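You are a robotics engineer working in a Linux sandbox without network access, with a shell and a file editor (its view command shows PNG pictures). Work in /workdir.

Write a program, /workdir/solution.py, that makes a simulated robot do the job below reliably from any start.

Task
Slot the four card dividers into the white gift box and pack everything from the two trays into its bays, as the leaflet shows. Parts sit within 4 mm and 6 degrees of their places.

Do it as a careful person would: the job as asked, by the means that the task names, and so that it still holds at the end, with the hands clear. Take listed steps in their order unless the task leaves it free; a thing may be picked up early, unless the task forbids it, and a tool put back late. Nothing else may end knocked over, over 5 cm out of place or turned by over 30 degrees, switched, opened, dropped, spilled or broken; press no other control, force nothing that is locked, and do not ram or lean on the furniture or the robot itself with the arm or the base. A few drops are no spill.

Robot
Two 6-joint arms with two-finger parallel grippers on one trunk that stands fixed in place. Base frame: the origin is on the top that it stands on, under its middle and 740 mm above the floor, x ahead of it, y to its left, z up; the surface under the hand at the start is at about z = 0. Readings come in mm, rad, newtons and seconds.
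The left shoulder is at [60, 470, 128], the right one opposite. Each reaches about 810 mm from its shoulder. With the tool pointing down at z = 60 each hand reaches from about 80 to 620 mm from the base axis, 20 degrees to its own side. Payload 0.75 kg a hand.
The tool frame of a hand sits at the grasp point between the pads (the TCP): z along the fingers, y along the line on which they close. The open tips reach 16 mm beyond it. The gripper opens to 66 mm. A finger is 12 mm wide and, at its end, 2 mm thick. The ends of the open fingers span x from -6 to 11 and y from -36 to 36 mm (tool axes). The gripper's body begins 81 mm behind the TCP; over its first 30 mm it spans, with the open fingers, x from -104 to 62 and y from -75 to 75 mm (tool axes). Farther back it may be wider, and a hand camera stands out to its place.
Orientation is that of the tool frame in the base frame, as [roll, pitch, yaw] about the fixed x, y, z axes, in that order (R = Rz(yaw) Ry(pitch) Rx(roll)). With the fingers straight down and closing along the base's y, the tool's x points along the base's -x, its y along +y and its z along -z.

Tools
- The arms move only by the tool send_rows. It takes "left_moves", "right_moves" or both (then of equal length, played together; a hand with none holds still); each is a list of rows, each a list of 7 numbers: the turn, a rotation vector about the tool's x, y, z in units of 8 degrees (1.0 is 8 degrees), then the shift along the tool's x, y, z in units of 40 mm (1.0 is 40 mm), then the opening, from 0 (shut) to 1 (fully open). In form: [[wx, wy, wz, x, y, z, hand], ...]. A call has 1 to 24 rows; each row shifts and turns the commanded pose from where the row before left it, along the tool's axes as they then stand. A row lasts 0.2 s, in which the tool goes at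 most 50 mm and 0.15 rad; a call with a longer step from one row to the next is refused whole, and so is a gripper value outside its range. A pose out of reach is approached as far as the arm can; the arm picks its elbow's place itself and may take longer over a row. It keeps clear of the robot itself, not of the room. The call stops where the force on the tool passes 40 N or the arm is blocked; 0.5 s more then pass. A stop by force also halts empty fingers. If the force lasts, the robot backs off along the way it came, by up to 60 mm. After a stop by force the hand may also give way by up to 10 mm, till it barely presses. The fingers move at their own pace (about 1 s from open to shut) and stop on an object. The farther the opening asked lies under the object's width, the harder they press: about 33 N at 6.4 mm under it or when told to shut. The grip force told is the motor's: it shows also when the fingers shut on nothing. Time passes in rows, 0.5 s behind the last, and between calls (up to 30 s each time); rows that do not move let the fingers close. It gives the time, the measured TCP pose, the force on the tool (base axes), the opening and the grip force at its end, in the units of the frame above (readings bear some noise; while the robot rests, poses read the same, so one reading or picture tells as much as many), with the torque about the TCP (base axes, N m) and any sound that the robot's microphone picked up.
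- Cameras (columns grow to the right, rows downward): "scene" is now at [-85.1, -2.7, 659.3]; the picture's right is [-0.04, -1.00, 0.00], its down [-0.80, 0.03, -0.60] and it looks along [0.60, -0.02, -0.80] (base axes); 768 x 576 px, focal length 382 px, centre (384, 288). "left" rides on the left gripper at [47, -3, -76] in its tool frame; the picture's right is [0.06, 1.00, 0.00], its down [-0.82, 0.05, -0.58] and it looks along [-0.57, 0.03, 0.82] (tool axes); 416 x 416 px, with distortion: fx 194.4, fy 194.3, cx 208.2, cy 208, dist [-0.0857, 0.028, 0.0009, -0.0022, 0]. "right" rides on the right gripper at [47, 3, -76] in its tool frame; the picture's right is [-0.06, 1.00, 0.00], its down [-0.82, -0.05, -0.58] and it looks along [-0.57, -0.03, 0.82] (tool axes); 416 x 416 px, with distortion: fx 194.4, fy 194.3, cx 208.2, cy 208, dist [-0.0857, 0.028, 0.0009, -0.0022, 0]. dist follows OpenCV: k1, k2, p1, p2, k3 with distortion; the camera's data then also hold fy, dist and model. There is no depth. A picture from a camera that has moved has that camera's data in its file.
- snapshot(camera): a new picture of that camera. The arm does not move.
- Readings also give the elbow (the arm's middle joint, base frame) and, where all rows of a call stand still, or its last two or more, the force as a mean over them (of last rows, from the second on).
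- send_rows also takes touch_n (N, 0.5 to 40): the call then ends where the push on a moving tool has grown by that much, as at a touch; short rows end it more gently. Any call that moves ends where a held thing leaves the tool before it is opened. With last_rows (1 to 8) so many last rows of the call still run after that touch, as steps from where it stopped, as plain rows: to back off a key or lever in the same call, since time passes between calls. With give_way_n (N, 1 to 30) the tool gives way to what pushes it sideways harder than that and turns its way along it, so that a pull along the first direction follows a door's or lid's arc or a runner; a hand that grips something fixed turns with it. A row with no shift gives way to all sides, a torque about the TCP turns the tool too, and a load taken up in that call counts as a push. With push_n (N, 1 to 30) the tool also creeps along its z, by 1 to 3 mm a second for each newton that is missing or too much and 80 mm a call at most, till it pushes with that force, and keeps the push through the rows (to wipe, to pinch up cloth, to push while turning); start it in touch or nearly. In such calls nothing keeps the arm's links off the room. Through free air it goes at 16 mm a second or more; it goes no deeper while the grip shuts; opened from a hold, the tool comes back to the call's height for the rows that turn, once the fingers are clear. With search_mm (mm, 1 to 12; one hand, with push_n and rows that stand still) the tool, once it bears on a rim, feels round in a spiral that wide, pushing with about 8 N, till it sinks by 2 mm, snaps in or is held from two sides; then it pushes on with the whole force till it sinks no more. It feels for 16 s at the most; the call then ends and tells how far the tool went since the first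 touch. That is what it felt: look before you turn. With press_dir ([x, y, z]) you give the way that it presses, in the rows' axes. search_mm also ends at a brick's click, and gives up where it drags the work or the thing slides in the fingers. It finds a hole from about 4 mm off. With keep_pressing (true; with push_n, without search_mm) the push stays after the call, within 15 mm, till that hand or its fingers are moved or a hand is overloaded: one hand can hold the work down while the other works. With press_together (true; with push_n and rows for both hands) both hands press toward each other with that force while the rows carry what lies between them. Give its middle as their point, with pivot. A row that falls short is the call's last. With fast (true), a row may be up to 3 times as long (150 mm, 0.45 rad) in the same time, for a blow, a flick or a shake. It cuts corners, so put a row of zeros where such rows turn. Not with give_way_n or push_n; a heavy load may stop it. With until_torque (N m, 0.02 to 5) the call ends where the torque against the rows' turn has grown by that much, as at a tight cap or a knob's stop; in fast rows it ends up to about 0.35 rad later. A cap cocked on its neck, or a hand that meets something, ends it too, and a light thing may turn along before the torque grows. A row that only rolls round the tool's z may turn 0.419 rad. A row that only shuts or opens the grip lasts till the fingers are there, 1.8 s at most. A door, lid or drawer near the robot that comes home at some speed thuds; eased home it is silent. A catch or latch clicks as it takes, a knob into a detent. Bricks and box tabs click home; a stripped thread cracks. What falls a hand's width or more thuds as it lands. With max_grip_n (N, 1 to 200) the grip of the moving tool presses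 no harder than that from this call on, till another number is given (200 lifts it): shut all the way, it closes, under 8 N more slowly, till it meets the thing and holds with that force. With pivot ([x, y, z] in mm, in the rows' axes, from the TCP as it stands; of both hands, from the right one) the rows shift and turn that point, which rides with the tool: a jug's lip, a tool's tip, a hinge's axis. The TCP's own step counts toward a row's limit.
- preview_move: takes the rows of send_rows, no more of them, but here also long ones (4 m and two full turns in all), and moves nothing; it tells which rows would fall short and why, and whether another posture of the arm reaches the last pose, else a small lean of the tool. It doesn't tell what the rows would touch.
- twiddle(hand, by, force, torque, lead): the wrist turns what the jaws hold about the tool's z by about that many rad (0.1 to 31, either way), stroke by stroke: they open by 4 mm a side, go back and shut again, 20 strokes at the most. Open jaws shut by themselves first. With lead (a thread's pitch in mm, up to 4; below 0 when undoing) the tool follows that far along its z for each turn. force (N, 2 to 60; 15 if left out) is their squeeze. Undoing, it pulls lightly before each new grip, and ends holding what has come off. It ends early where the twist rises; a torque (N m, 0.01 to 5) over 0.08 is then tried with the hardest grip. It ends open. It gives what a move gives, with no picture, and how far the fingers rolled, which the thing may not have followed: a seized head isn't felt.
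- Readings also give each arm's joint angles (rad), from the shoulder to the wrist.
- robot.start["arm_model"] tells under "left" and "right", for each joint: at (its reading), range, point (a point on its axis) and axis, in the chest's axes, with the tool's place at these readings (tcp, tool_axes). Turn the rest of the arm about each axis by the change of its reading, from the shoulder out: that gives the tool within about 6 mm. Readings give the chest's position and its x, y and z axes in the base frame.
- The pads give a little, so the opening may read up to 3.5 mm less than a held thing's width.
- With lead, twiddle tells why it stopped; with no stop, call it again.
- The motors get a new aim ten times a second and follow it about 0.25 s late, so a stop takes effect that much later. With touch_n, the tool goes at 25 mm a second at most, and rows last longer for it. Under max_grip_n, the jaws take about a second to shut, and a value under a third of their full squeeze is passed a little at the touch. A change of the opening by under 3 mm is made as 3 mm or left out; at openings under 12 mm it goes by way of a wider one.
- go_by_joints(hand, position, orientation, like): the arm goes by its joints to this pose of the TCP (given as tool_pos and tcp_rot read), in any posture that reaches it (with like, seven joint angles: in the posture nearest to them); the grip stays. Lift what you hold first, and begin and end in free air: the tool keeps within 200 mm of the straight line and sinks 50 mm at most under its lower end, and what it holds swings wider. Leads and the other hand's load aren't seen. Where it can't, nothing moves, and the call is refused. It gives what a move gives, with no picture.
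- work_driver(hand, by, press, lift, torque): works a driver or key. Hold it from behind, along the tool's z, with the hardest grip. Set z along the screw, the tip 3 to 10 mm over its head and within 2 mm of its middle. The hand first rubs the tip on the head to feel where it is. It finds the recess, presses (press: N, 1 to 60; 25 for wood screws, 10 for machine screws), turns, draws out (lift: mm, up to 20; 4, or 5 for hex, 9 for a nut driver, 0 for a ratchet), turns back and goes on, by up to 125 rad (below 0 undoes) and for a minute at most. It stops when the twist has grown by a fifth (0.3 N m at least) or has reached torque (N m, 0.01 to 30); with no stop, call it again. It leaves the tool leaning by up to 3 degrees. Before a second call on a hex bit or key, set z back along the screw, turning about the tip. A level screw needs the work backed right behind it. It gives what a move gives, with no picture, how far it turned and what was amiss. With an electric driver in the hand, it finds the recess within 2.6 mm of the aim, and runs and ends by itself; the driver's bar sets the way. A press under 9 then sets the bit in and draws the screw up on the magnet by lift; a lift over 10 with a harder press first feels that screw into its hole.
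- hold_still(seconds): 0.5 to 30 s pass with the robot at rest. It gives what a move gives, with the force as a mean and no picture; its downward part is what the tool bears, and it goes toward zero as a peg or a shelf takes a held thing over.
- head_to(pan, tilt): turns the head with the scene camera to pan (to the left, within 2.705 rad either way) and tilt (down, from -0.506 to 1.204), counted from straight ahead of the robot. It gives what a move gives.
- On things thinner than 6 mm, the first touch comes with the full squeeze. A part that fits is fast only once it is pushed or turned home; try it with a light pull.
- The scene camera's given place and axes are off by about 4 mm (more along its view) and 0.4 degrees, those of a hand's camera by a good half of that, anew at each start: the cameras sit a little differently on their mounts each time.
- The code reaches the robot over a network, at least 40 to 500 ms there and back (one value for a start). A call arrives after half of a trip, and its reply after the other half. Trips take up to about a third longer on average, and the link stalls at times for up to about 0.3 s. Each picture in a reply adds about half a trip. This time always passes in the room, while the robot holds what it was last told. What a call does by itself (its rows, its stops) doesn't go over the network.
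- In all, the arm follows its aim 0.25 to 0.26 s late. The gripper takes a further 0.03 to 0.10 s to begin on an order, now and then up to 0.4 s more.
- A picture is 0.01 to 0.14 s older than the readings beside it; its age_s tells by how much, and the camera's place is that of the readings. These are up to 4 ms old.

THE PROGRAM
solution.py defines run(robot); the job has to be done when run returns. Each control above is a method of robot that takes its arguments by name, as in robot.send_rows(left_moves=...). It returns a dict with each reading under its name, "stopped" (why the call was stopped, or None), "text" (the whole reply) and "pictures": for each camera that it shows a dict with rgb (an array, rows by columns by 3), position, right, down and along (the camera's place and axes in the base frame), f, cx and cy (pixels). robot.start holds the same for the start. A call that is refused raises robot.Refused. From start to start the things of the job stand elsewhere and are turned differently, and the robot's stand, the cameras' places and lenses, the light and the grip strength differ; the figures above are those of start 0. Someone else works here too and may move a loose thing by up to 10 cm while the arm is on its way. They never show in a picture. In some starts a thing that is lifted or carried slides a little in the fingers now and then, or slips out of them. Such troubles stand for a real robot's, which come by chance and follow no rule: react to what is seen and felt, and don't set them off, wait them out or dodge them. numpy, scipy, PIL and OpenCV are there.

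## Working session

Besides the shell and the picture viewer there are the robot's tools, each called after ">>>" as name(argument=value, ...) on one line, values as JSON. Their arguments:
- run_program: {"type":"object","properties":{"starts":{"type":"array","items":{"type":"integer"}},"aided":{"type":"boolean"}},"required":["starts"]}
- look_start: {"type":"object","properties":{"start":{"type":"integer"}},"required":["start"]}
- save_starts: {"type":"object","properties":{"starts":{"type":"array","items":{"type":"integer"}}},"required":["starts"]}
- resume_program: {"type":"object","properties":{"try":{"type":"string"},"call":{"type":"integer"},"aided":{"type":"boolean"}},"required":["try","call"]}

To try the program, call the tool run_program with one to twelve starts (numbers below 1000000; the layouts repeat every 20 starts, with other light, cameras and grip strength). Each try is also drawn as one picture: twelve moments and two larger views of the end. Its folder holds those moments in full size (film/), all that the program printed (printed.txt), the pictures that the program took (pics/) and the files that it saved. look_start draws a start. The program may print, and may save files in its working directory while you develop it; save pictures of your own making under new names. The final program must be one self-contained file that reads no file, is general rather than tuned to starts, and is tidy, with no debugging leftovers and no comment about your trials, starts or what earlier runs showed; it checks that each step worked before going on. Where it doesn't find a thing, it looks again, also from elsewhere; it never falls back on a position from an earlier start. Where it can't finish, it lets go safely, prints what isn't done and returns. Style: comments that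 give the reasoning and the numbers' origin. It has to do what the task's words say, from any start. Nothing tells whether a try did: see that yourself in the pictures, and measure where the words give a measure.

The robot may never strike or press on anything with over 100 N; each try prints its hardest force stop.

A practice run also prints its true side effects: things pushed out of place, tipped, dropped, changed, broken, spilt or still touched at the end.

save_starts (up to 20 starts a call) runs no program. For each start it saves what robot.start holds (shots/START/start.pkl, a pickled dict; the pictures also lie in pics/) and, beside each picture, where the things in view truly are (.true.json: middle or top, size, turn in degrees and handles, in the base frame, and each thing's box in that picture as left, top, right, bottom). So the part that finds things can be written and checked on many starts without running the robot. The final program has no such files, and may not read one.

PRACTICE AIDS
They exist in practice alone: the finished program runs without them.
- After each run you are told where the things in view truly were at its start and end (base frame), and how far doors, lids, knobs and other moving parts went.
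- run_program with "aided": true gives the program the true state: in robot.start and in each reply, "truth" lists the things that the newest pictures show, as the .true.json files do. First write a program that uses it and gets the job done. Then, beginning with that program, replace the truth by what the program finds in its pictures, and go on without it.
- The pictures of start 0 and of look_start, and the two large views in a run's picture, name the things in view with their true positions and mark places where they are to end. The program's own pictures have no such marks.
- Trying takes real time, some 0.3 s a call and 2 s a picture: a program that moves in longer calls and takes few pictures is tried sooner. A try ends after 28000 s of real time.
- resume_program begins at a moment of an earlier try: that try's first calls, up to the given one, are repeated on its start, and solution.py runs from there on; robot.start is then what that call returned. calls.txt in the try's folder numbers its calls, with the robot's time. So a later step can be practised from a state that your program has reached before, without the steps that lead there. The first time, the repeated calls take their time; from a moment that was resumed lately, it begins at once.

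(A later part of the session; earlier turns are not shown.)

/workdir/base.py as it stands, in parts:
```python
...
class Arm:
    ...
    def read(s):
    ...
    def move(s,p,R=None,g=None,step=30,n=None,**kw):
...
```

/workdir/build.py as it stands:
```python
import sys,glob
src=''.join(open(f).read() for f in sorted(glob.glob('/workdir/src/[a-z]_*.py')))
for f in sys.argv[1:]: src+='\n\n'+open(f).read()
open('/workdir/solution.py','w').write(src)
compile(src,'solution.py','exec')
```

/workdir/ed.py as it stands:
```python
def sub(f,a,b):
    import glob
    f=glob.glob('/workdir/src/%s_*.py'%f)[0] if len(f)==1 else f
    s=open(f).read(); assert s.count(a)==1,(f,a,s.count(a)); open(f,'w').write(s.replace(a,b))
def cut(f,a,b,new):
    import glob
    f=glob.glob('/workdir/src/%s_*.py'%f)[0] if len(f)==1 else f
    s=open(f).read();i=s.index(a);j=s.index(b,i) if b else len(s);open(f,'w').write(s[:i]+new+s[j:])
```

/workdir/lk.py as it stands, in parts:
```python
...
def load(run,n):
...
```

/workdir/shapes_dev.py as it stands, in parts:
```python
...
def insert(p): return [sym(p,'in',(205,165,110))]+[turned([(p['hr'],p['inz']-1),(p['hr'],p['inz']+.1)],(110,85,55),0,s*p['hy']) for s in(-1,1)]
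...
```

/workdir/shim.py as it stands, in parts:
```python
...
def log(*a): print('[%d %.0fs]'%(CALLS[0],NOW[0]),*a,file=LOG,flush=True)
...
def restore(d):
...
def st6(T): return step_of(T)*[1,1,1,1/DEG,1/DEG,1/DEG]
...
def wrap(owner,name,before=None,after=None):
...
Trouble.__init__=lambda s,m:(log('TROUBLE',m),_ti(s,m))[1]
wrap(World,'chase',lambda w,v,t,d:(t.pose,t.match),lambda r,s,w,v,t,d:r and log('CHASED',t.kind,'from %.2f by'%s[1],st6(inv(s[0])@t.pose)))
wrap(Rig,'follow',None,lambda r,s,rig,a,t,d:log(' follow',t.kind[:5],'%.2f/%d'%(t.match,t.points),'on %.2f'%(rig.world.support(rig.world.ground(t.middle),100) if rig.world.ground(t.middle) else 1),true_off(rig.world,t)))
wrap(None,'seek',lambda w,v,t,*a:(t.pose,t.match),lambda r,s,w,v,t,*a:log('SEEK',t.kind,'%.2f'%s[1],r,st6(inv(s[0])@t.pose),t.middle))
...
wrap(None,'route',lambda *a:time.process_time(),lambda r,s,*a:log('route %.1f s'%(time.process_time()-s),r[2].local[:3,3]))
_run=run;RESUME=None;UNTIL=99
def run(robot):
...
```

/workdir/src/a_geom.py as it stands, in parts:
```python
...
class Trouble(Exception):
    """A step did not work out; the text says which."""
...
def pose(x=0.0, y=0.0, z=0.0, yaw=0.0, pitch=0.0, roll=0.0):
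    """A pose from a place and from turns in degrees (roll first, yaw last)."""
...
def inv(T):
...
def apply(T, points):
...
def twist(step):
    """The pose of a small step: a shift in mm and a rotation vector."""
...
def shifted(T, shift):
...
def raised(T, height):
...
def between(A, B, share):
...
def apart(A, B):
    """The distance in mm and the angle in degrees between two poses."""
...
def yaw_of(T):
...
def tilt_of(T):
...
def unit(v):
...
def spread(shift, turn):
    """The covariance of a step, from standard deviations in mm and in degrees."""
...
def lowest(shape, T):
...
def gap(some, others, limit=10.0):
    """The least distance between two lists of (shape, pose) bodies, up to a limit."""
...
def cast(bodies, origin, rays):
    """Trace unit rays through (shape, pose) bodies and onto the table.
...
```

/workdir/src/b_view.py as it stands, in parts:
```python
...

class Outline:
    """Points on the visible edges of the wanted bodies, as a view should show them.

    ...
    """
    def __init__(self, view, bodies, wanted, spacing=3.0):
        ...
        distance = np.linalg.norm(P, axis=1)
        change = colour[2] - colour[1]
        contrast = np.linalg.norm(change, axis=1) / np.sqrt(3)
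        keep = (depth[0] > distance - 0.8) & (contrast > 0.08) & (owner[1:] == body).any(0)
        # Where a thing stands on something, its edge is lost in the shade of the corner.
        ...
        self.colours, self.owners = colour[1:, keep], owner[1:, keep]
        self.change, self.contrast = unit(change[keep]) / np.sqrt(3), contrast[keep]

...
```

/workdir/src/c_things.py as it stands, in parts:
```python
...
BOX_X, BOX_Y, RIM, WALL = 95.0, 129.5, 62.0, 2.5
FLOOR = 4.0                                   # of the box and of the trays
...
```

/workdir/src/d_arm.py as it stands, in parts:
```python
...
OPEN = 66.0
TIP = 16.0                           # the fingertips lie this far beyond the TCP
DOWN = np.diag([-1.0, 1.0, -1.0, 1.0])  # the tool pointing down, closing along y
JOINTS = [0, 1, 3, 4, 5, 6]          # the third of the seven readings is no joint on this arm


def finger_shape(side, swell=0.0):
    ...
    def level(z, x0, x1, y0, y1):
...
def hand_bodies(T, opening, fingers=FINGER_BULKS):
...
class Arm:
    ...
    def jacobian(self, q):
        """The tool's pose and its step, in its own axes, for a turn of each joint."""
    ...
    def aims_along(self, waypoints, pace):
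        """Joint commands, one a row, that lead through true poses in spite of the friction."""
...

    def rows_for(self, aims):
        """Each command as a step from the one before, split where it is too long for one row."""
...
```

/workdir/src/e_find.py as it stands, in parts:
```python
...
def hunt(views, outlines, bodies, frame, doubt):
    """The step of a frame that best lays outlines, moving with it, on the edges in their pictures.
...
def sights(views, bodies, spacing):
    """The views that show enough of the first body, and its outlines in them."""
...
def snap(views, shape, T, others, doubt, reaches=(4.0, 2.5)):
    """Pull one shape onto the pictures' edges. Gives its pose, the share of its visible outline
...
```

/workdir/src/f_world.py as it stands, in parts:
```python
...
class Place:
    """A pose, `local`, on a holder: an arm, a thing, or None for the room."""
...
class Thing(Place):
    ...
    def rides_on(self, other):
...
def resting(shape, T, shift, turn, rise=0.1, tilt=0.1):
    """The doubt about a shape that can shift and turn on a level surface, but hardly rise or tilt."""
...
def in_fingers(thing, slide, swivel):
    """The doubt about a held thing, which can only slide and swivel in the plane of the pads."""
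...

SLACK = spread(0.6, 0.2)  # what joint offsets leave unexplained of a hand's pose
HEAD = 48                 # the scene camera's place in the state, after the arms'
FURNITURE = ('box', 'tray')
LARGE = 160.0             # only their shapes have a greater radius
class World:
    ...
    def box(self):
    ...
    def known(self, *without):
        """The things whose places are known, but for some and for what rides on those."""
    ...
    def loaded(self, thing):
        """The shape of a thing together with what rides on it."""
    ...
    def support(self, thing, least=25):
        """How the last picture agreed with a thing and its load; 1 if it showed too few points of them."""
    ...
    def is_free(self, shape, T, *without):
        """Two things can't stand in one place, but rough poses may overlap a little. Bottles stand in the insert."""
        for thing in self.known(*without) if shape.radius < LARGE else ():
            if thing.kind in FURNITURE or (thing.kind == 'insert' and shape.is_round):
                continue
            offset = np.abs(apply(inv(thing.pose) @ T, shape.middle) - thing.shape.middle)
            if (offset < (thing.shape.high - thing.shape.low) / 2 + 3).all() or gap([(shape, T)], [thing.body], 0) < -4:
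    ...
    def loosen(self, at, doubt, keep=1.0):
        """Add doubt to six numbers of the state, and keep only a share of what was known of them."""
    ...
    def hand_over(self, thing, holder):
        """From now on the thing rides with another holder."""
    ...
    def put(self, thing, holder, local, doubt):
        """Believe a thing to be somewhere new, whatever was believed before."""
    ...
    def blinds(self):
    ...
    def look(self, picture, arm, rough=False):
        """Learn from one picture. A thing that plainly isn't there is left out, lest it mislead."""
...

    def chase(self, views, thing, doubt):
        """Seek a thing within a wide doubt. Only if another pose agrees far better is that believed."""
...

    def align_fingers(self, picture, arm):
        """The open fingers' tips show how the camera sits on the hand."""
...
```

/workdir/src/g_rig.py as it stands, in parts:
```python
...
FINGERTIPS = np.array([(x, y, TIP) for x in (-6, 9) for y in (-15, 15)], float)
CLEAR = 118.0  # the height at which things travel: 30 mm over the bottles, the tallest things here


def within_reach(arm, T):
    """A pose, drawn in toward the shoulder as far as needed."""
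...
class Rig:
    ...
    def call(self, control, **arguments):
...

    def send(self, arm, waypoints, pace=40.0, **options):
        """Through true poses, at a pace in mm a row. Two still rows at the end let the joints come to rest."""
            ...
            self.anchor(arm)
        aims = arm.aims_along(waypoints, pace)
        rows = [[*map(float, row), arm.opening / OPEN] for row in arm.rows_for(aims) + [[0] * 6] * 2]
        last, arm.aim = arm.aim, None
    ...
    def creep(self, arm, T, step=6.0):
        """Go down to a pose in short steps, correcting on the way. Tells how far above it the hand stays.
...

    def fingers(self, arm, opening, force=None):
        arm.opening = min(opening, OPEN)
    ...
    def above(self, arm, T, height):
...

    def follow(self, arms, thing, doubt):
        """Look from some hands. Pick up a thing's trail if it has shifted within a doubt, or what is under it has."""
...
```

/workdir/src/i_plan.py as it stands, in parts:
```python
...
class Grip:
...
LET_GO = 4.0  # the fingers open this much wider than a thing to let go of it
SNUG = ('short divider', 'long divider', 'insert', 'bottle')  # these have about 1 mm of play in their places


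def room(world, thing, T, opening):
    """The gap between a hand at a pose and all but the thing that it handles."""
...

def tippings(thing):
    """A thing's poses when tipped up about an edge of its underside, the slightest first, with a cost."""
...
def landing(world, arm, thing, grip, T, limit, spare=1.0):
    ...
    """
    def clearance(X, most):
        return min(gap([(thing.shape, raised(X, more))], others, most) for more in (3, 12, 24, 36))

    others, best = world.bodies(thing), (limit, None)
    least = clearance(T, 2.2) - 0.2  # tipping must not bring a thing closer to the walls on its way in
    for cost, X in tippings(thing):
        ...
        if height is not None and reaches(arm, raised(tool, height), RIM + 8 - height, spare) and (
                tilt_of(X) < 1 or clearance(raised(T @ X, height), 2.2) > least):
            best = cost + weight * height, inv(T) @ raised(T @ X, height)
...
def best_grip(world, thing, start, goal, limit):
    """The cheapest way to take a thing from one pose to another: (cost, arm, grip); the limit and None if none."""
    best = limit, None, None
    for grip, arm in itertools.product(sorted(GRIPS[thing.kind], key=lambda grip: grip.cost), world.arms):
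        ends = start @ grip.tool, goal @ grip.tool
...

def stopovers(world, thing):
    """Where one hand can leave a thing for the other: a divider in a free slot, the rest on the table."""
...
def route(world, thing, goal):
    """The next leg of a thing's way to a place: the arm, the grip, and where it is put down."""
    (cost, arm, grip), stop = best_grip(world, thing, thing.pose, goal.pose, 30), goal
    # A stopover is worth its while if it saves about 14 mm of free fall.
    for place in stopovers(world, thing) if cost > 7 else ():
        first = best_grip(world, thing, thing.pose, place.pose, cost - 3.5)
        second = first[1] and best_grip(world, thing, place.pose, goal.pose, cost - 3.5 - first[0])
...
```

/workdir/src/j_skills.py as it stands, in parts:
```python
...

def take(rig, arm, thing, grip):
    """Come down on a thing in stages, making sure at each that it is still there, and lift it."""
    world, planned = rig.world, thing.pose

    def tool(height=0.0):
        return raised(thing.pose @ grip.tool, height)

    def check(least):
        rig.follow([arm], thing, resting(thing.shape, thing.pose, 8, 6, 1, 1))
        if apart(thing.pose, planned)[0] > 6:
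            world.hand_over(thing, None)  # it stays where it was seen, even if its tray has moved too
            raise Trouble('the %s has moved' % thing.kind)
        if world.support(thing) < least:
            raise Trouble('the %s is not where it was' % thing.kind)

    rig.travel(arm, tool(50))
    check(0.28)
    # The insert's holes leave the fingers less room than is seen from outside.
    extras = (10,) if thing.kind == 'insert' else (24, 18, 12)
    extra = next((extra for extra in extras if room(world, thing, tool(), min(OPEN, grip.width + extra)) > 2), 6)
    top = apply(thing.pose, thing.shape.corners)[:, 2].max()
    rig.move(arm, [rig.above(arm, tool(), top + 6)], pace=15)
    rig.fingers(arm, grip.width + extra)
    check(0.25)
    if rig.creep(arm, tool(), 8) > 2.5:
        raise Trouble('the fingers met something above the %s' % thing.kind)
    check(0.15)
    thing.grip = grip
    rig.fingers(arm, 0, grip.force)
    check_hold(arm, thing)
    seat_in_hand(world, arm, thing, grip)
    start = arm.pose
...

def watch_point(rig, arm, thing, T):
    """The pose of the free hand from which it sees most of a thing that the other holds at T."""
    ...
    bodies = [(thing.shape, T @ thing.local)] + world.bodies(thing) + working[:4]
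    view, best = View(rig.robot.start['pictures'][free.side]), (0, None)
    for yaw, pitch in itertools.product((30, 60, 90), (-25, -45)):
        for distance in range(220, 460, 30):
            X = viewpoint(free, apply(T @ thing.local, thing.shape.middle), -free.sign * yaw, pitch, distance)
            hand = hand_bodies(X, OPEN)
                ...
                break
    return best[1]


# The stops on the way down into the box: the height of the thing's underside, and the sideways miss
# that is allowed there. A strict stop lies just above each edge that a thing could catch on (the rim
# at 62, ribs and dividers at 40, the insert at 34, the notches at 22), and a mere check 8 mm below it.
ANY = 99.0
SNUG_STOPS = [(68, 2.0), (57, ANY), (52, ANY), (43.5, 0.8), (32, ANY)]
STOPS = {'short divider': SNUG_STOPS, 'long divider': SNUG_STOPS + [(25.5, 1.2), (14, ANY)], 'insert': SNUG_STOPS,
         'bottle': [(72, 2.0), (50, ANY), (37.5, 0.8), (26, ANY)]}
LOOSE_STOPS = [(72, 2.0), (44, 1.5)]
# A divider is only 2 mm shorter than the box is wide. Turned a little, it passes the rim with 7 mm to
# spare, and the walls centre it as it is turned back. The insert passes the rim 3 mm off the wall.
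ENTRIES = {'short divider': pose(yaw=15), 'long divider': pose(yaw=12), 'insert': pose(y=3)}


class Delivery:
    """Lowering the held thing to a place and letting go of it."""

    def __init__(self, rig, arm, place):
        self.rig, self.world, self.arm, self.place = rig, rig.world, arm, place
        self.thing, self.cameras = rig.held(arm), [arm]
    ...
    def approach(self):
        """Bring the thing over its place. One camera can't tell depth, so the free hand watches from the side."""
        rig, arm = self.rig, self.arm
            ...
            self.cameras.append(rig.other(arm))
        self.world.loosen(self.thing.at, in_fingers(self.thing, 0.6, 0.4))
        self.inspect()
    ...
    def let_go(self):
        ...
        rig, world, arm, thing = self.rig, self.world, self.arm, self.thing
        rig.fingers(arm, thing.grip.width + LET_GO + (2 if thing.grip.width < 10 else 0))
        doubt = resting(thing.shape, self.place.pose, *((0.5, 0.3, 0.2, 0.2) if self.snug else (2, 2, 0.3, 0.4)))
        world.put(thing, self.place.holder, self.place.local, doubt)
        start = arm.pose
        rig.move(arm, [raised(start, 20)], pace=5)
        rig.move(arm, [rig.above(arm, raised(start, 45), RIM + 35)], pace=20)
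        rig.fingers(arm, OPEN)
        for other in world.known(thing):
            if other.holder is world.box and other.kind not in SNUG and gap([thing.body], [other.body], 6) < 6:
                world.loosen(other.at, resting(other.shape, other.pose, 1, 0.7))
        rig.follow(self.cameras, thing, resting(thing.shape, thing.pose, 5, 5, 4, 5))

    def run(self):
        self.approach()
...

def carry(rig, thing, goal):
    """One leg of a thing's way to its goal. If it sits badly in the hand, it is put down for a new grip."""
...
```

View /workdir/v/a.png

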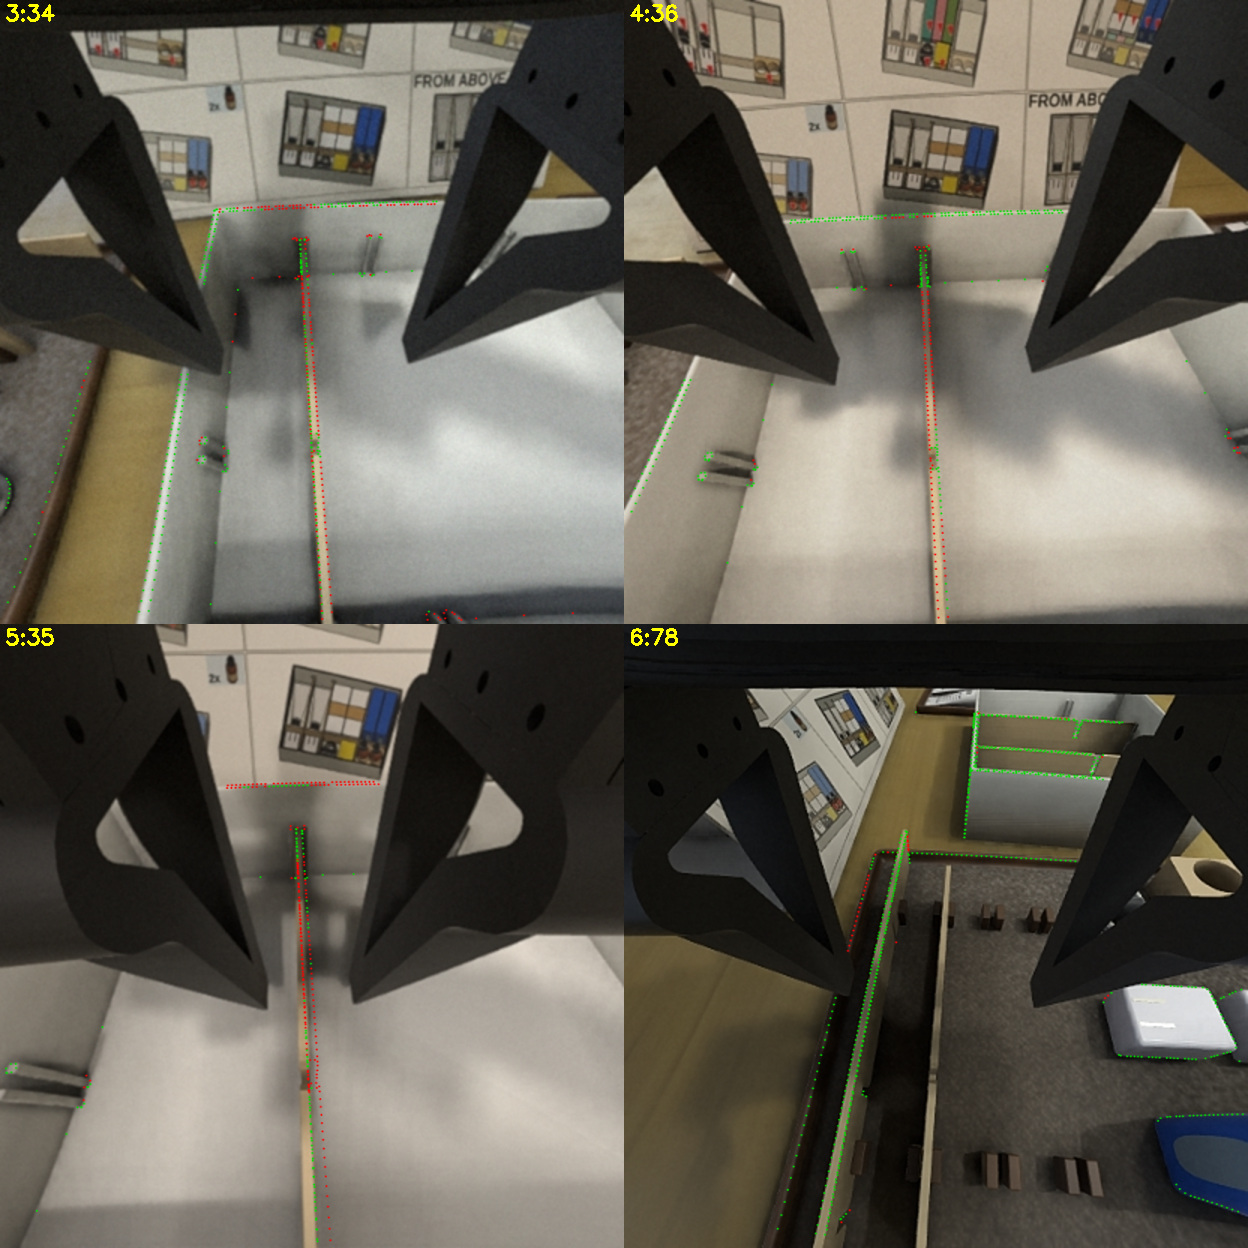

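```bash
cd /workdir && cp -r src src_019 && cat > t31.py <<'E'
"""replay looks from their before-states; mean match per kind/holder"""
from lk import *
import collections;E=collections.defaultdict(list)
for run,ns in (('019_start3',range(20,35)),('019_start4',list(range(20,38))+list(range(100,300,4))),('019_start5',range(20,236,3)),('019_start6',range(20,79,2)),('018_start2',range(200,420,5))):
  for n in ns:
    try: d=load('runs/'+run,n)
    except Exception: continue
    w=restore(d['before']);arm=next((x for x in w.arms if x.side==d['arm']),None);w.look(d['pic'],arm)
    for t in w.things:
        if t.points>25: E[t.kind,'hand' if isinstance(t.holder,Arm) else 'box' if t.rides_on(w.box) else 'tray'].append(t.match)
pickle.dump(dict(E),open(sys.argv[1],'wb'))
E
export OMP_NUM_THREADS=1; python3 t31.py /tmp/e0.pkl &
sleep 5; cd /workdir; python3 - <<'E'
from ed import *
sub('b','''        change = colour[2] - colour[1]
        contrast = np.linalg.norm(change, axis=1) / np.sqrt(3)
''','''        change = telling_change(colour[2] - colour[1])
        contrast = (change * (colour[2] - colour[1])).sum(1)
''')
sub('b','''unit(change[keep]) / np.sqrt(3), contrast[keep]''','''change[keep], contrast[keep]''')
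sub('b','''class Outline:''','''def telling_change(changes):
    """The mix of colour channels that best shows each of some changes of log colour.

    A shadow easily reverses a small change of brightness, so there the change of hue counts.
    """
    bright = changes.mean(1, keepdims=True)
    hue = changes - bright
    return unit(hue + bright ** 3 / (bright ** 2 + (hue ** 2).sum(1, keepdims=True) + 1e-9)) / np.sqrt(3)


class Outline:''')
E
OMP_NUM_THREADS=1 python3 t31.py /tmp/e1.pkl; wait; python3 - <<'E'
import pickle,numpy as np
a,b=[pickle.load(open(f'/tmp/e{i}.pkl','rb')) for i in (0,1)]
for k in sorted(a): print(k,len(a[k]),'%.2f %.2f | p10 %.2f %.2f'%(np.mean(a[k]),np.mean(b[k]),np.percentile(a[k],10),np.percentile(b[k],10)))
E
```

```text
('battery', 'box') 31 0.65 0.65 | p10 0.40 0.31
('battery', 'hand') 2 0.79 0.81 | p10 0.75 0.78
('battery', 'tray') 16 0.62 0.68 | p10 0.31 0.37
('bottle', 'hand') 20 0.47 0.46 | p10 0.32 0.31
('bottle', 'tray') 7 0.73 0.73 | p10 0.64 0.64
('box', 'box') 201 0.71 0.70 | p10 0.59 0.57
('cable', 'box') 23 0.44 0.44 | p10 0.38 0.39
('cable', 'tray') 58 0.62 0.62 | p10 0.50 0.51
('charger', 'box') 17 0.89 0.89 | p10 0.66 0.66
('charger', 'hand') 7 0.65 0.66 | p10 0.49 0.50
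('charger', 'tray') 14 0.96 0.96 | p10 0.92 0.94
('comb', 'box') 2 0.94 0.94 | p10 0.93 0.93
('comb', 'hand') 4 0.62 0.64 | p10 0.43 0.43
('comb', 'tray') 18 0.94 0.94 | p10 0.90 0.92
('cotton buds', 'box') 8 0.74 0.79 | p10 0.52 0.60
('cotton buds', 'hand') 4 0.71 0.70 | p10 0.64 0.60
('cotton buds', 'tray') 18 0.65 0.83 | p10 0.52 0.78
('dental kit', 'box') 10 0.59 0.58 | p10 0.07 0.08
('dental kit', 'hand') 6 0.66 0.62 | p10 0.52 0.47
('dental kit', 'tray') 15 0.86 0.87 | p10 0.58 0.58
('insert', 'box') 32 0.82 0.83 | p10 0.73 0.73
('insert', 'hand') 15 0.58 0.58 | p10 0.40 0.41
('insert', 'tray') 61 0.83 0.83 | p10 0.74 0.74
('long divider', 'box') 78 0.77 0.79 | p10 0.60 0.60
('long divider', 'hand') 13 0.61 0.63 | p10 0.57 0.59
('long divider', 'tray') 10 0.87 0.87 | p10 0.71 0.70
('short divider', 'box') 279 0.71 0.76 | p10 0.53 0.58
('short divider', 'hand') 75 0.58 0.59 | p10 0.47 0.49
('short divider', 'tray') 28 0.67 0.68 | p10 0.47 0.50
('tea', 'box') 24 0.82 0.66 | p10 0.74 0.52
('tea', 'hand') 1 0.76 0.81 | p10 0.76 0.81
('tea', 'tray') 2 0.91 0.82 | p10 0.90 0.80
('towel', 'box') 33 0.92 0.91 | p10 0.88 0.86
('towel', 'hand') 2 0.60 0.61 | p10 0.59 0.60
('towel', 'tray') 29 0.91 0.91 | p10 0.84 0.82
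('tray', 'tray') 136 0.74 0.74 | p10 0.53 0.54
('tube', 'box') 53 0.69 0.69 | p10 0.57 0.57
('tube', 'hand') 9 0.52 0.52 | p10 0.44 0.44
('tube', 'tray') 20 0.73 0.73 | p10 0.65 0.62
```

```bash
cd /workdir && python3 - <<'E'
from ed import *
sub('b','''    return unit(hue + bright ** 3 / (bright ** 2 + (hue ** 2).sum(1, keepdims=True) + 1e-9)) / np.sqrt(3)''','''    small = np.clip((hue ** 2).sum(1, keepdims=True), 1e-9, 0.15 ** 2)
    return unit(hue + bright ** 5 / (bright ** 4 + small ** 2)) / np.sqrt(3)''')
E
cat > t32.py <<'E'
from lk import *
for a in sys.argv[2:]:
    r,s,n=a.split(':');d=load(f'runs/{r}_start{s}',int(n));w=restore(d['before']);arm=next((x for x in w.arms if x.side==d['arm']),None);v=w.look(d['pic'],arm);o=restore(d['after'])
    print(a,'%.2f'%v.fit,[('%.2f->%.2f/%d'%(u.match,t.match,t.points),st6(t.local)) for t,u in zip(w.things,o.things) if t.kind.startswith(sys.argv[1]) and t.points>25])
E
export OMP_NUM_THREADS=1; python3 t32.py short 019:3:34 019:4:36 019:4:38 019:5:34 019:5:35 019:5:36 & python3 t31.py /tmp/e1.pkl; wait; python3 - <<'E'
import pickle,numpy as np
a,b=[pickle.load(open(f'/tmp/e{i}.pkl','rb')) for i in (0,1)]
for k in sorted(a):
  if abs(np.mean(a[k])-np.mean(b[k]))>0.015: print(k,len(a[k]),'%.2f %.2f | p10 %.2f %.2f'%(np.mean(a[k]),np.mean(b[k]),np.percentile(a[k],10),np.percentile(b[k],10)))
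E
```

```text
019:3:34 0.61 [('0.41->0.56/233', array([ 0.08, 80.32,  4.21,  0.35,  0.19,  0.01]))]
019:4:36 0.64 [('0.26->0.40/148', array([ 0.1 , 34.27,  3.72,  0.01, -0.19,  0.18]))]
019:4:38 0.64 [('0.23->0.38/147', array([ 0.06, 34.24,  3.73,  0.  , -0.17,  0.23]))]
019:5:34 0.62 [('0.37->0.59/146', array([-0.22, 33.05,  3.96,  0.07, -0.04,  0.18]))]
019:5:35 0.45 [('0.32->0.57/142', array([-0.39, 32.95,  4.01,  0.07,  0.02,  0.39]))]
019:5:36 0.48 [('0.32->0.56/142', array([-0.63, 32.74,  4.02, -0.01,  0.04,  0.44]))]
('battery', 'box') 31 0.65 0.68 | p10 0.40 0.43
('comb', 'hand') 4 0.62 0.64 | p10 0.43 0.42
('cotton buds', 'box') 8 0.74 0.78 | p10 0.52 0.58
('cotton buds', 'tray') 18 0.65 0.83 | p10 0.52 0.78
('dental kit', 'box') 10 0.59 0.60 | p10 0.07 0.08
('long divider', 'box') 78 0.77 0.79 | p10 0.60 0.60
('short divider', 'box') 279 0.71 0.75 | p10 0.53 0.58
('short divider', 'hand') 75 0.58 0.59 | p10 0.47 0.49
('tea', 'hand') 1 0.76 0.79 | p10 0.76 0.79
('tea', 'tray') 2 0.91 0.86 | p10 0.90 0.81
```

```bash
cd /workdir && cat fake.py; head -c 900 runs/019_start5/calls.txt; python3 -c "
import pickle;d=pickle.load(open('fric.pkl','rb'));print(type(d),len(d))"; grep -l "wrist_force" *.py; ls runs/00[1-9]_start*/*.pkl 2>/dev/null | head -20
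```

```text
"""fake.py start [first last] [event...] : physics-free robot, for logic tests. events: k:move:dx:dy:yaw k:slip k:topple k:box:dx:dy:yaw k:tray:dx:dy:yaw"""
import sys,os,pickle,json,glob,time
S=int(sys.argv[1]);first,last=map(int,sys.argv[2:4]);events=[a.split(':') for a in sys.argv[4:]]
d=f'/workdir/runs/fake_start{S}';os.system(f'rm -rf {d};mkdir -p {d}');os.chdir(d)
src=''.join(open(f).read() for f in sorted(glob.glob('/workdir/src/[a-z]_*.py')))+'\n\n'+open('/workdir/shim.py').read();open('all.py','w').write(src)
exec(compile(src,d+'/all.py','exec'))
_d=open('/workdir/dev.py').read();_N=NAMES;exec(_d[_d.index('NAMES='):]);W0=truth_world(S);NAMES=_N
class Fake:
    class Refused(Exception): pass
    def __init__(s):
        s.start=pickle.load(open(f'/workdir/shots/{S}/start.pkl','rb'));s.arms={k:Arm(k,s.start,0) for k in('left','right')};s.W=W0;s.t=0;s.rays={};s.held={}
        for a in s.arms.values(): a.cmd=a.reading;a.aim=a.q.copy()
        s.box=[w for w in s.W if w[0]=='box'][0];used=[]
        for k,x,y,z in PACKING[:first]:
            w=min((w for w in s.W if w[0]==k and not any(w is u for u in used)),key=lambda w:apart(w[1],s.box[1])[0]);used.append(w)
        s.pre=list(zip(used,PACKING))
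    def reply(s,stopped=None):
        r=dict(stopped=stopped,t=s.t,text='')
        for k,a in s.arms.items():
            a.pose=T=a.chain(a.q)[0];r.update({k+'_tool_pos':T[:3,3].tolist(),k+'_tcp_rot':Rotation.from_matrix(T[:3,:3]).as_euler('xyz').tolist(),k+'_joint angles':np.insert(a.q,2,0).tolist(),k+'_gripper_width':a.width,k+'_gripper_force':10})
            if k in s.held: s.held[k][0][1]=T@s.held[k][1]
        return r
    def go(s,a):
        aim=a.solve(a.cmd,a.aim)
        if aim is None: print('FAKE: no ik');return
        a.aim=aim;a.q=np.clip(a.q,aim-a.sag-a.stick,aim-a.sag+a.stick)
    def go_by_joints(s,hand,position,orientation,like):
        a=s.arms[hand];a.cmd=pose(*position,*np.array(orientation)[::-1]/DEG);s.go(a);return s.reply()
    def settle(s,w,up=None):
        sh=SHAPES[w[0]];ups=[(0,0,1)]+TOPPLED.get(w[0],[])
        up=up or max(ups,key=lambda u:(w[1][:3,:3]@u)[2]);m=apply(w[1],sh.middle)
        on=[v for v in s.W if v[0] in FURNITURE and (np.abs(apply(inv(v[1]),m))<SHAPES[v[0]].high)[:2].all()]
        G=type('G',(),{'level':lambda *a:FLOOR if on else 0})()
        w[1]=raised(laid(G,sh,w[1],up),16.5 if w[0]=='towel' and on and on[0][0]=='box' else 0)
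    def event(s,a,k):
        for e in events:
            if int(e[0])!=STEP[0]: continue
            if e[1] in('move','tray') and not s.held and a.pose[2,3]<130 and a.width>30:
                w=min((w for w in s.W if w[0] not in FURNITURE),key=lambda w:np.linalg.norm(w[1][:2,3]-a.pose[:2,3]))
            elif e[1]=='box' and k in s.held and np.linalg.norm(a.pose[:2,3]-s.box[1][:2,3])<170: w=s.box
            elif e[1] in('slip','topple') and k in s.held and lowest(SHAPES[s.held[k][0][0]],s.held[k][0][1])>25:
                w=s.held.pop(k)[0];a.width=0;s.settle(w,TOPPLED[w[0]][0] if e[1]=='topple' else None)
                if len(e)>2: w[1]=pose(float(e[2]),float(e[3]))@about(apply(w[1],SHAPES[w[0]].middle),pose(yaw=float(e[4])))@w[1];s.settle(w)
                events.remove(e);log('EVENT',e);return 'the held thing left the tool'
            elif e[1]=='slide' and k in s.held and a.pose[2,3]>120:
                s.held[k]=(s.held[k][0],pose(float(e[2]),0,float(e[3]),0,float(e[4]))@s.held[k][1]);events.remove(e);log('EVENT',e);return
            else: continue
            if e[1]=='tray': w=min((v for v in s.W if v[0]=='tray'),key=lambda v:apart(v[1],w[1])[0])
            M=pose(float(e[2]),float(e[3]))@about(w[1][:3,3],pose(yaw=float(e[4])));T=w[1]
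            for v in s.W:
                if v is w or (w[0] in FURNITURE and v[1][2,3]<30 and (np.abs(apply(inv(T),v[1][:3,3]))<SHAPES[w[0]].high)[:2].all()): v[1]=M@v[1]
            if w[0] not in FURNITURE: s.settle(w)
            events.remove(e);log('EVENT',e);return
    def send_rows(s,max_grip_n=None,**k):
        (k,rows),=k.items();k=k.split('_')[0];a=s.arms[k];assert 1<=len(rows)<=24
        for r in rows:
            assert np.linalg.norm(r[3:6])*40<=50 and np.linalg.norm(r[:3])*8*DEG<=0.15 and 0<=r[6]<=1
            a.cmd=a.cmd@twist(np.r_[np.array(r[3:6])*40,np.array(r[:3])*8*DEG]);s.go(a);s.t+=0.2
        s.reply();o=rows[-1][6]*66
        if k in s.held:
            if o>a.width+1: s.settle(s.held.pop(k)[0]);a.width=o
        elif o==0 and a.width>0:
            a.width=0
            for w in s.W:
                for g in GRIPS.get(w[0],[]):
                    e=step_of(inv(w[1]@g.tool)@a.pose)
                    if k not in s.held and np.linalg.norm(e[:3])<5 and (np.linalg.norm(e[3:])<0.1 or w[0]=='bottle'): s.held[k]=(w,inv(a.pose)@w[1]);a.width=g.width-0.7
        else: a.width=o
        return s.reply(s.event(a,k))
    def snapshot(s,camera):
        p=dict(s.start['pictures'][camera]);v=View(p);h,w=v.rgb.shape[:2]
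        if camera not in s.rays:
            uv=np.stack(np.meshgrid(np.arange(w),np.arange(h)),-1).reshape(-1,1,2).astype(float);K=np.array([[v.f[0],0,v.centre[0]],[0,v.f[1],v.centre[1]],[0,0,1]])
            s.rays[camera]=unit(np.c_[cv2.undistortPoints(uv,K,v.dist)[:,0],np.ones(h*w)])
        T=v.T if camera=='scene' else s.arms[camera].pose@s.arms[camera].mount
        B=[(SHAPES[k],X) for k,X in s.W]+[b for a in s.arms.values() for b in hand_bodies(a.pose,a.width,FINGERS)[:2]]
        p['rgb']=cv2.GaussianBlur(np.clip(np.exp(cast(B,T[:3,3],s.rays[camera]@T[:3,:3].T)[2])-DARK,0,255).reshape(h,w,3),(0,0),0.7).astype(np.uint8)
        return dict(pictures={camera:p})
R=Fake();STEP=[-1];_ps=pack_step
def pack_step(rig,step,packed):
    n=PACKING.index(step)
    if n<first:
        w=R.pre[n][0];t=min(rig.world.of_kind(w[0]),key=lambda t:apart(t.pose,w[1])[0]);pl=place_for(rig.world,*step)
        w[1]=R.box[1]@pose(step[1],step[2],FLOOR+step[3]);rig.world.put(t,pl.holder,pl.local,spread(0.5,0.3));packed[t]=pl
    elif n<last: STEP[0]=n;_ps(rig,step,packed)
t0=time.time();run(R);print('took %.0f s'%(time.time()-t0),'calls',CALLS[0],'looks',len(LOOKS),'events left',events)
print([(k,st6(inv(R.box[1])@T)[[0,1,2,5]]) for k,T in R.W if k not in FURNITURE and np.abs(apply(inv(R.box[1]),T[:3,3])).max()<125][-(last-first):] if 0 else '')
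1 0.9 s go_by_joints
2 4.6 s send_rows
3 5.6 s go_by_joints
4 9.5 s send_rows
5 9.7 s snapshot
6 18.6 s send_rows
7 18.8 s snapshot
8 22.5 s send_rows
9 22.7 s snapshot
10 27.9 s send_rows
11 28.2 s snapshot
12 31.5 s send_rows
13 31.7 s snapshot
14 35.1 s send_rows
15 35.3 s snapshot
16 38.5 s send_rows
17 38.7 s snapshot
18 43.6 s send_rows
19 46.5 s send_rows
20 46.8 s snapshot
21 50.7 s send_rows
22 50.9 s snapshot
23 56.1 s send_rows
24 56.3 s snapshot
25 59.6 s send_rows
26 59.8 s snapshot
27 63.2 s send_rows
28 63.5 s snapshot
29 66.7 s send_rows
30 66.9 s snapshot
31 71.3 s send_rows
32 71.5 s snapshot
33 76.6 s send_rows
34 76.8 s snapshot
35 78.7 s send_rows
36 80.2 s send_rows
37 80.4 s snapshot
38 82.7 s send_rows
39 84.6 s send_rows
40 86.5 s send_rows
41 86.8 s snapshot
42 88.6 s send_rows
43 90.7 s send_rows
44 92.6 s send_rows
45 96.8 s send_rows
46 100.9 s send_rows
47 1<class 'dict'> 4
an1.py
base.py
runs/005_start0/log.pkl
runs/005_start19/log.pkl
runs/006_start0/log.pkl
runs/006_start19/log.pkl
runs/006_start7/log.pkl
runs/008_start0/log.pkl
runs/008_start0/pics.pkl
runs/008_start7/log.pkl
runs/008_start7/pics.pkl
runs/009_start0/park.pkl
runs/009_start1/park.pkl
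runs/009_start2/park.pkl
runs/009_start3/park.pkl
runs/009_start5/park.pkl
```

```bash
cd /workdir && python3 - <<'E'
from ed import *
# ---- arm: force feed-forward
sub('d','''    def rows_for(self, aims):''','''    def lead_for(self, force):
        """By how much the commands must lead the joints for the fingertips to exert a force in N."""
        T, points, axes = self.chain(self.q)
        return np.cross(axes, apply(T, (0, 0, TIP)) - points) @ force / 1000 / STIFFNESS

    def rows_for(self, aims):''')
sub('d','''is no joint on this arm
''','''is no joint on this arm
STIFFNESS = np.array([80, 80, 80, 10, 10, 10])  # N m a rad, from the forces read against the joints' lag
''')
sub('g','''    def send(self, arm, waypoints, pace=40.0, **options):''','''    def send(self, arm, waypoints, pace=40.0, force=(0, 0, 0), **options):''')
sub('g','''        aims = arm.aims_along(waypoints, pace)
''','''        aims = [aim + arm.lead_for(force) for aim in arm.aims_along(waypoints, pace)]
''')
sub('g','''    def fingers(self, arm, opening, force=None):''','''    def drag(self, arm, shift):
        """Press the fingertips on what lies under them and draw them along. Tells how far they went.

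        The pull grows by what the soft arm gives over the way that is left, so it can't overshoot.
        """
        force = np.array([0, 0, -PRESS])
        self.send(arm, [raised(arm.pose, -1)], force=force)
        first = arm.pose
        for _ in range(10):
            went = (apply(arm.pose, (0, 0, TIP)) - apply(first, (0, 0, TIP))) * (1, 1, 0)
            if (shift - went) @ unit(shift) < 0.3 or np.linalg.norm(force[:2]) > PRESS:
                break
            self.send(arm, [shifted(first, shift)], 1.5, force)
            force += 0.2 * unit(shift - went) * max(1.5, np.linalg.norm(shift - went))
        self.send(arm, [arm.pose], force=(0, 0, -PRESS))
        return went

    def fingers(self, arm, opening, force=None):''')
sub('g','''the tallest things here
''','''the tallest things here
PRESS = 3.0    # N: several times the weight of what is dragged, and far too little to dent a carton
''')
cut('g','''    def follow(self, arms, thing, doubt):''',None,'''    def follow(self, arms, thing, doubt=None, guesses=()):
        """Look from some hands. Pick up a thing's trail if it has shifted within a doubt, or what is under it has."""
        world, pictures = self.world, [self.picture(arm) for arm in arms]
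        views, ground = world.look_together(pictures, arms), world.ground(thing.middle)
        if ground and world.support(ground, 100) < 0.45:
            if world.chase(views, ground, resting(ground.shape, ground.pose, 12, 3)):
                views = world.look_together(pictures, arms)
            if world.support(ground, 100) < 0.28:
                raise Trouble('the %s is not where it was' % ground.kind)
        if doubt is not None and world.chase(views, thing, doubt, guesses):
            world.look_together(pictures, arms)
''')
# ---- world
cut('f','''    def chase(self, views, thing, doubt):''','''    def align_fingers''','''    def look_together(self, pictures, arms):
        """Learn from the pictures of several hands, and note how each thing agrees with all of them."""
        views, sums = [], np.zeros((len(self.things), 2))
        for picture, arm in zip(pictures, arms):
            views.append(self.look(picture, arm))
            sums += [(thing.match * thing.points, thing.points) for thing in self.things]
        for thing, (total, points) in zip(self.things, sums):
            thing.match, thing.points = total / max(points, 1), points
        return views

    def chase(self, views, thing, doubt, guesses=()):
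        """Seek a thing within a wide doubt of its pose and of other guesses. Believe only a far better match."""
        shape, others = self.loaded(thing), self.bodies(thing) + self.blinds()
        before = snap(views, shape, thing.pose, others, spread(0.3, 0.2), [2.5])[1]
        least, best = max(0.4, before + 0.18), None
        for T in [thing.pose, *guesses] if before < (0.7 if guesses else 0.6) else ():
            bodies = [(shape, T)] + others
            showing, outlines = sights(views, bodies, 9.0 if thing.kind in FURNITURE else 4.0)
            if showing:
                T, match, points = snap(views, shape, T @ twist(hunt(showing, outlines, bodies, T, doubt)), others, doubt / 9)
                sunk = thing.kind not in FURNITURE and lowest(shape, T) < self.level(shape, T) - 2.5
                if match > least and points >= 25 and not sunk and self.is_free(thing.shape, T, thing):
                    least, best = match, T
        if best is not None:
            thing.local = thing.local @ inv(thing.pose) @ best
            self.loosen(thing.at, doubt / 25)
        return best is not None

''')
sub('f','''        """Two things can't stand in one place, but rough poses may overlap a little. Bottles stand in the insert."""
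        for thing in self.known(*without) if shape.radius < LARGE else ():
''','''        """Two things can't stand in one place, but rough poses may overlap a little. Bottles stand in the insert."""
        for thing in self.known(*without) if shape.radius < LARGE else ():
            if thing.kind == 'box' and pierces_wall(apply(inv(thing.pose) @ T, shape.corners)):
                return False
''')
sub('f','''SLACK = spread''','''def pierces_wall(corners):
    """Whether some of a thing's corners, in the box's axes, lie well inside its walls and some outside."""
    outside = (np.abs(corners[corners[:, 2] < RIM - 3, :2]) - (BOX_X, BOX_Y)).max(1)
    return (outside < -5).any() and (outside > 1).any()


SLACK = spread''')
# ---- take
cut('j','''def take(rig''','''    thing.grip = grip
''','''def take(rig, arm, thing, grip):
    """Come down on a thing in stages, making sure at each that it is still there, and lift it."""
    world, planned = rig.world, thing.pose
    slotted = thing.kind in SNUG and thing.rides_on(world.box) and lowest(*thing.body) < FLOOR + 10

    def tool(height=0.0):
        return raised(levelled(thing) @ grip.tool, height)

    def check(least):
        if slotted:
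            return rig.follow([arm], thing)
        world.loosen(thing.at, resting(thing.shape, thing.pose, 0.7, 0.5, 0.1, 0.7))
        rig.follow([arm], thing, resting(thing.shape, thing.pose, 8, 6, 1, 1))
        if apart(thing.pose, planned)[0] > 6:
            world.hand_over(thing, None)  # it stays where it was seen, even if its tray has moved too
            raise Trouble('the %s has moved' % thing.kind)
        if world.support(thing) < least:
            raise Trouble('the %s is not where it was' % thing.kind)

    rig.travel(arm, tool(next((height for height in (50, 70) if room(world, thing, tool(height), OPEN + 10) >= 6), 90)))
    check(0.28)
    # The insert's holes leave the fingers less room than is seen from outside.
    extras = (10,) if thing.kind == 'insert' else (24, 18, 12)
    extra = next((extra for extra in extras if room(world, thing, tool(), min(OPEN, grip.width + extra)) > 2), 6)
    rig.fingers(arm, grip.width + extra)
    rig.creep(arm, rig.above(arm, tool(), apply(thing.pose, thing.shape.corners)[:, 2].max() + 6), 20)
    check(0.25)
    if rig.creep(arm, tool(), 8) > 2.5:
        raise Trouble('the fingers met something above the %s' % thing.kind)
    check(0.15)
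''')
sub('i','''def room(world, thing, T, opening):''','''def levelled(thing):
    """A thing's pose without a slight tilt, which the pads will take out."""
    T = thing.pose
    return T if tilt_of(T) > 7 else pose(*thing.middle, yaw_of(T)) @ inv(pose(*thing.shape.middle))


def room(world, thing, T, opening):''')
sub('i','''best_grip(world, thing, thing.pose, goal.pose, 30), goal''','''best_grip(world, thing, levelled(thing), goal.pose, 30), goal''')
sub('i','''first = best_grip(world, thing, thing.pose, place.pose''','''first = best_grip(world, thing, levelled(thing), place.pose''')
sub('i','''    def clearance(X, most):
        return min(gap([(thing.shape, raised(X, more))], others, most) for more in (3, 12, 24, 36))

    others, best = world.bodies(thing), (limit, None)
    least = clearance(T, 2.2) - 0.2 ''','''    best = limit, None
    least = clearance(world, thing, T, 2.2) - 0.2 ''')
sub('i','''clearance(raised(T @ X, height), 2.2) > least''','''clearance(world, thing, raised(T @ X, height), 2.2) > least''')
sub('i','''def tippings(thing):''','''def clearance(world, thing, T, most):
    """The gap around a thing on its way down to a pose, up to a limit."""
    return gap([(thing.shape, raised(T, height)) for height in (4, 12, 24, 36)], world.bodies(thing), most)


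def centred(world, thing, place):
    """A place, shifted by up to 2 mm to the middle of the room that the ribs and the neighbours leave."""
    for axis in np.eye(3)[:2] if thing.kind not in SNUG else ():
        options = [(abs(way), Place(place.holder, place.local @ pose(*way * axis))) for way in np.arange(-2, 2.1, 0.5)]
        others = [other.body for other in world.known(thing) if axis[1] or other.kind in ('box', 'long divider')]
        place = max(options, key=lambda item: gap([(thing.shape, raised(item[1].pose, 4))], others, 1.5) - item[0] / 4)[1]
    return place


def tippings(thing):''')
sub('i','''def stopovers(world, thing):''','''def pressing(world, thing, place):
    """Where to put the shut fingertips on a thing to draw it to a place: the arm, and its pose on the thing.

    A thing that is turned is drawn by the end that is farther off, else by its middle.
    """
    def off(spot):
        return (apply(place.pose, spot) - apply(thing.pose, spot))[:2]

    middle = thing.shape.middle
    ends = [middle + (s * 0.65 * thing.shape.high[0], 0, 0) for s in (-1, 1)]
    end = max(ends, key=lambda spot: np.linalg.norm(off(spot)))
    for spot in [end, middle] if np.linalg.norm(off(end) - off(middle)) > 1.0 else [middle]:
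        over = apply(thing.pose, spot) + (0, 0, 100)
        depth, owner, _ = cast([thing.body], over, np.array([[0, 0, -1.0]]))
        for pitch, arm in itertools.product((0, -10, -20), sorted(world.arms, key=lambda arm: -arm.sign * over[1])):
            T = pose(*over[:2], over[2] - depth[0], yaw_of(place.pose), pitch) @ DOWN @ pose(-4, 0, -TIP)
            if owner[0] == 0 and reaches(arm, T, 70, 0) and room(world, thing, T, AJAR) > 1:
                return arm, inv(thing.pose) @ T
    return None, None


def stopovers(world, thing):''')
sub('i','''SNUG = (''','''AJAR = 4.0    # the opening for pressing on a thing's top
SNUG = (''')
# ---- watching, easing
cut('j','''def watch_point(''','''    view, best =''','''def watch_point(rig, arm, T, thing, target):
    """The pose from which the free hand sees most of a thing at a target pose, while the other hand is at T."""
    world, free = rig.world, rig.other(arm)
    working = hand_bodies(T, arm.width) + hand_bodies(raised(T, 60), arm.width)
    bodies = [(thing.shape, target)] + world.bodies(thing) + working[:4]
''')
sub('j','''apply(T @ thing.local, thing.shape.middle), -free''','''apply(target, thing.shape.middle), -free''')
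sub('j','''    return best[1]


''','''    return best[1]


def watchers(rig, arm, T, thing, target):
    """One camera can't tell depth, so the free hand comes to watch from the side. Gives the hands that look."""
    X = watch_point(rig, arm, T, thing, target)
    if X is None:
        return [arm]
    rig.travel(rig.other(arm), X)
    return [arm, rig.other(arm)]


def draw_out(rig, arm):
    """Lift the fingers slowly out from between things, and open them when they are clear."""
    start = arm.pose
    rig.move(arm, [raised(start, 20)], pace=5)
    rig.move(arm, [rig.above(arm, raised(start, 45), RIM + 35)], pace=20)
    rig.fingers(arm, OPEN)


''')
cut('j','''        """Bring the thing over its place.''','''        self.world.loosen(self.thing.at, in_fingers(self.thing, 0.6''','''        """Bring the thing over its place, and see whether it has slid in the fingers on the way."""
        rig, arm = self.rig, self.arm
        rig.travel(arm, within_reach(arm, self.aim(98 if self.place.holder else self.bottom() + 30)))
        if self.place.holder:
            T = self.aim(max(40, self.bottom()))
            self.cameras = watchers(rig, arm, T, self.thing, T @ self.thing.local)
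''')
cut('j','''        rig.fingers(arm, thing.grip.width + LET_GO + (2''','''    def run(self):''','''        rig.fingers(arm, thing.grip.width + LET_GO + (2 if thing.grip.width < 10 else 0))
        doubt = resting(thing.shape, self.place.pose, *((0.5, 0.3, 0.2, 0.2) if self.snug else (2, 2, 0.3, 0.4)))
        stuck = [thing.pose, between(thing.pose, self.place.pose, 0.4)] if apart(thing.pose, self.place.pose)[0] > 6 else []
        world.put(thing, self.place.holder, self.place.local, doubt)
        draw_out(rig, arm)
        for other in neighbours(world, thing, thing.pose):
            world.loosen(other.at, resting(other.shape, other.pose, 1, 0.7))
        rig.follow(self.cameras, thing, resting(thing.shape, thing.pose, 5, 5, 4, 7), stuck)

''')
sub('j','''def carry(rig, thing, goal):''','''def ease(rig, thing, place):
    """Draw a thing that lies a little off toward its place, with the fingertips on its top."""
    world = rig.world
    arm, tool = pressing(world, thing, place)
    if arm is None:
        return
    rig.park(rig.other(arm))
    rig.travel(arm, rig.above(arm, thing.pose @ tool, RIM + 20))
    cameras = watchers(rig, arm, thing.pose @ tool, thing, thing.pose)
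    world.loosen(thing.at, resting(thing.shape, thing.pose, 0.7, 0.5))
    rig.follow(cameras, thing)
    rig.fingers(arm, AJAR)
    rig.creep(arm, raised(thing.pose @ tool, 1), 8)
    spot = apply(tool, (0, 0, TIP))
    went = rig.drag(arm, (apply(place.pose, spot) - apply(thing.pose, spot)) * (1, 1, 0))
    draw_out(rig, arm)
    # The fingertips may have slid, or the thing may have turned about its other end.
    T = shifted(thing.pose, 0.6 * went)
    world.put(thing, world.box, inv(world.box.pose) @ T, resting(thing.shape, T, 1.5, 1.5, 0.3, 0.4))
    world.loosen(world.box.at, spread((1, 1, 0), (0, 0, 0.4)))
    rig.follow(cameras, thing, resting(thing.shape, T, 4, 4, 3, 5), [place.pose])


def carry(rig, thing, goal):''')
sub('i','''def centred(''','''def neighbours(world, thing, T):
    """The loose things in the box that lie next to or under a thing at a pose."""
    return [other for other in world.known(thing) if other.holder is world.box and other.kind not in SNUG
            and gap([(thing.shape, T)], [other.body], 6) < 6]


def centred(''')
s=open('shim.py').read()
s=s.replace("lambda w,v,t,d:(t.pose,t.match),lambda r,s,w,v,t,d:","lambda w,v,t,*d:(t.pose,t.match),lambda r,s,w,v,t,*d:").replace("lambda r,s,rig,a,t,d:log(' follow'","lambda r,s,rig,a,t,*d:log(' follow'")
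s=s.replace("_run=run;","""wrap(None,'ease',lambda rig,t,p:log('== ease',t.kind,st6(inv(p.pose)@t.pose)),lambda r,s,rig,t,p:log('EASED',t.kind,'%.2f/%d'%(t.match,t.points),st6(inv(p.pose)@t.pose)))
wrap(Rig,'drag',None,lambda r,s,rig,a,sh:log(' drag',sh,'went',r))
def _send(r,s,rig,arm,w,pace=0,force=None,**k):
    if force is not None: log('  force',np.array(force),'tip',apply(arm.pose,(0,0,TIP)))
wrap(Rig,'send',None,_send)
_run=run;""")
open('shim.py','w').write(s)
open('x6.py','w').write('''
RESUME=('019_start5',11);UNTIL=12
REC=[]
def _rec(r,s,rig,control,**k):
    for a in rig.arms:
        if a.aim is not None: REC.append((a.side,a.aim-a.q,a.jacobian(a.q),r[a.side+'_wrist_force'],r[a.side+'_moment']))
wrap(Rig,'call',None,_rec)
def _rec2(r,s,rig,arm,*a,**k):
    if len(REC)<150: rig.call('hold_still',seconds=0.5)
wrap(Rig,'move',None,_rec2)
def pack_step(rig,step,packed):
    w=rig.world
    for t,p in list(packed.items())[::-1]:
        d={'dental kit':pose(0,1.5),'cotton buds':pose(0,-1.5),'tube':pose(1.3,0),'charger':pose(2,2)}.get(t.kind)
        if d is not None:
            for k in range(1 if t.kind=='charger' else 2): ease(rig,t,Place(p.holder,p.local@d))
    pickle.dump(REC,open('rec.pkl','wb'))
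''')
E
python3 build.py shim.py x6.py
```

```text
(no output)
```

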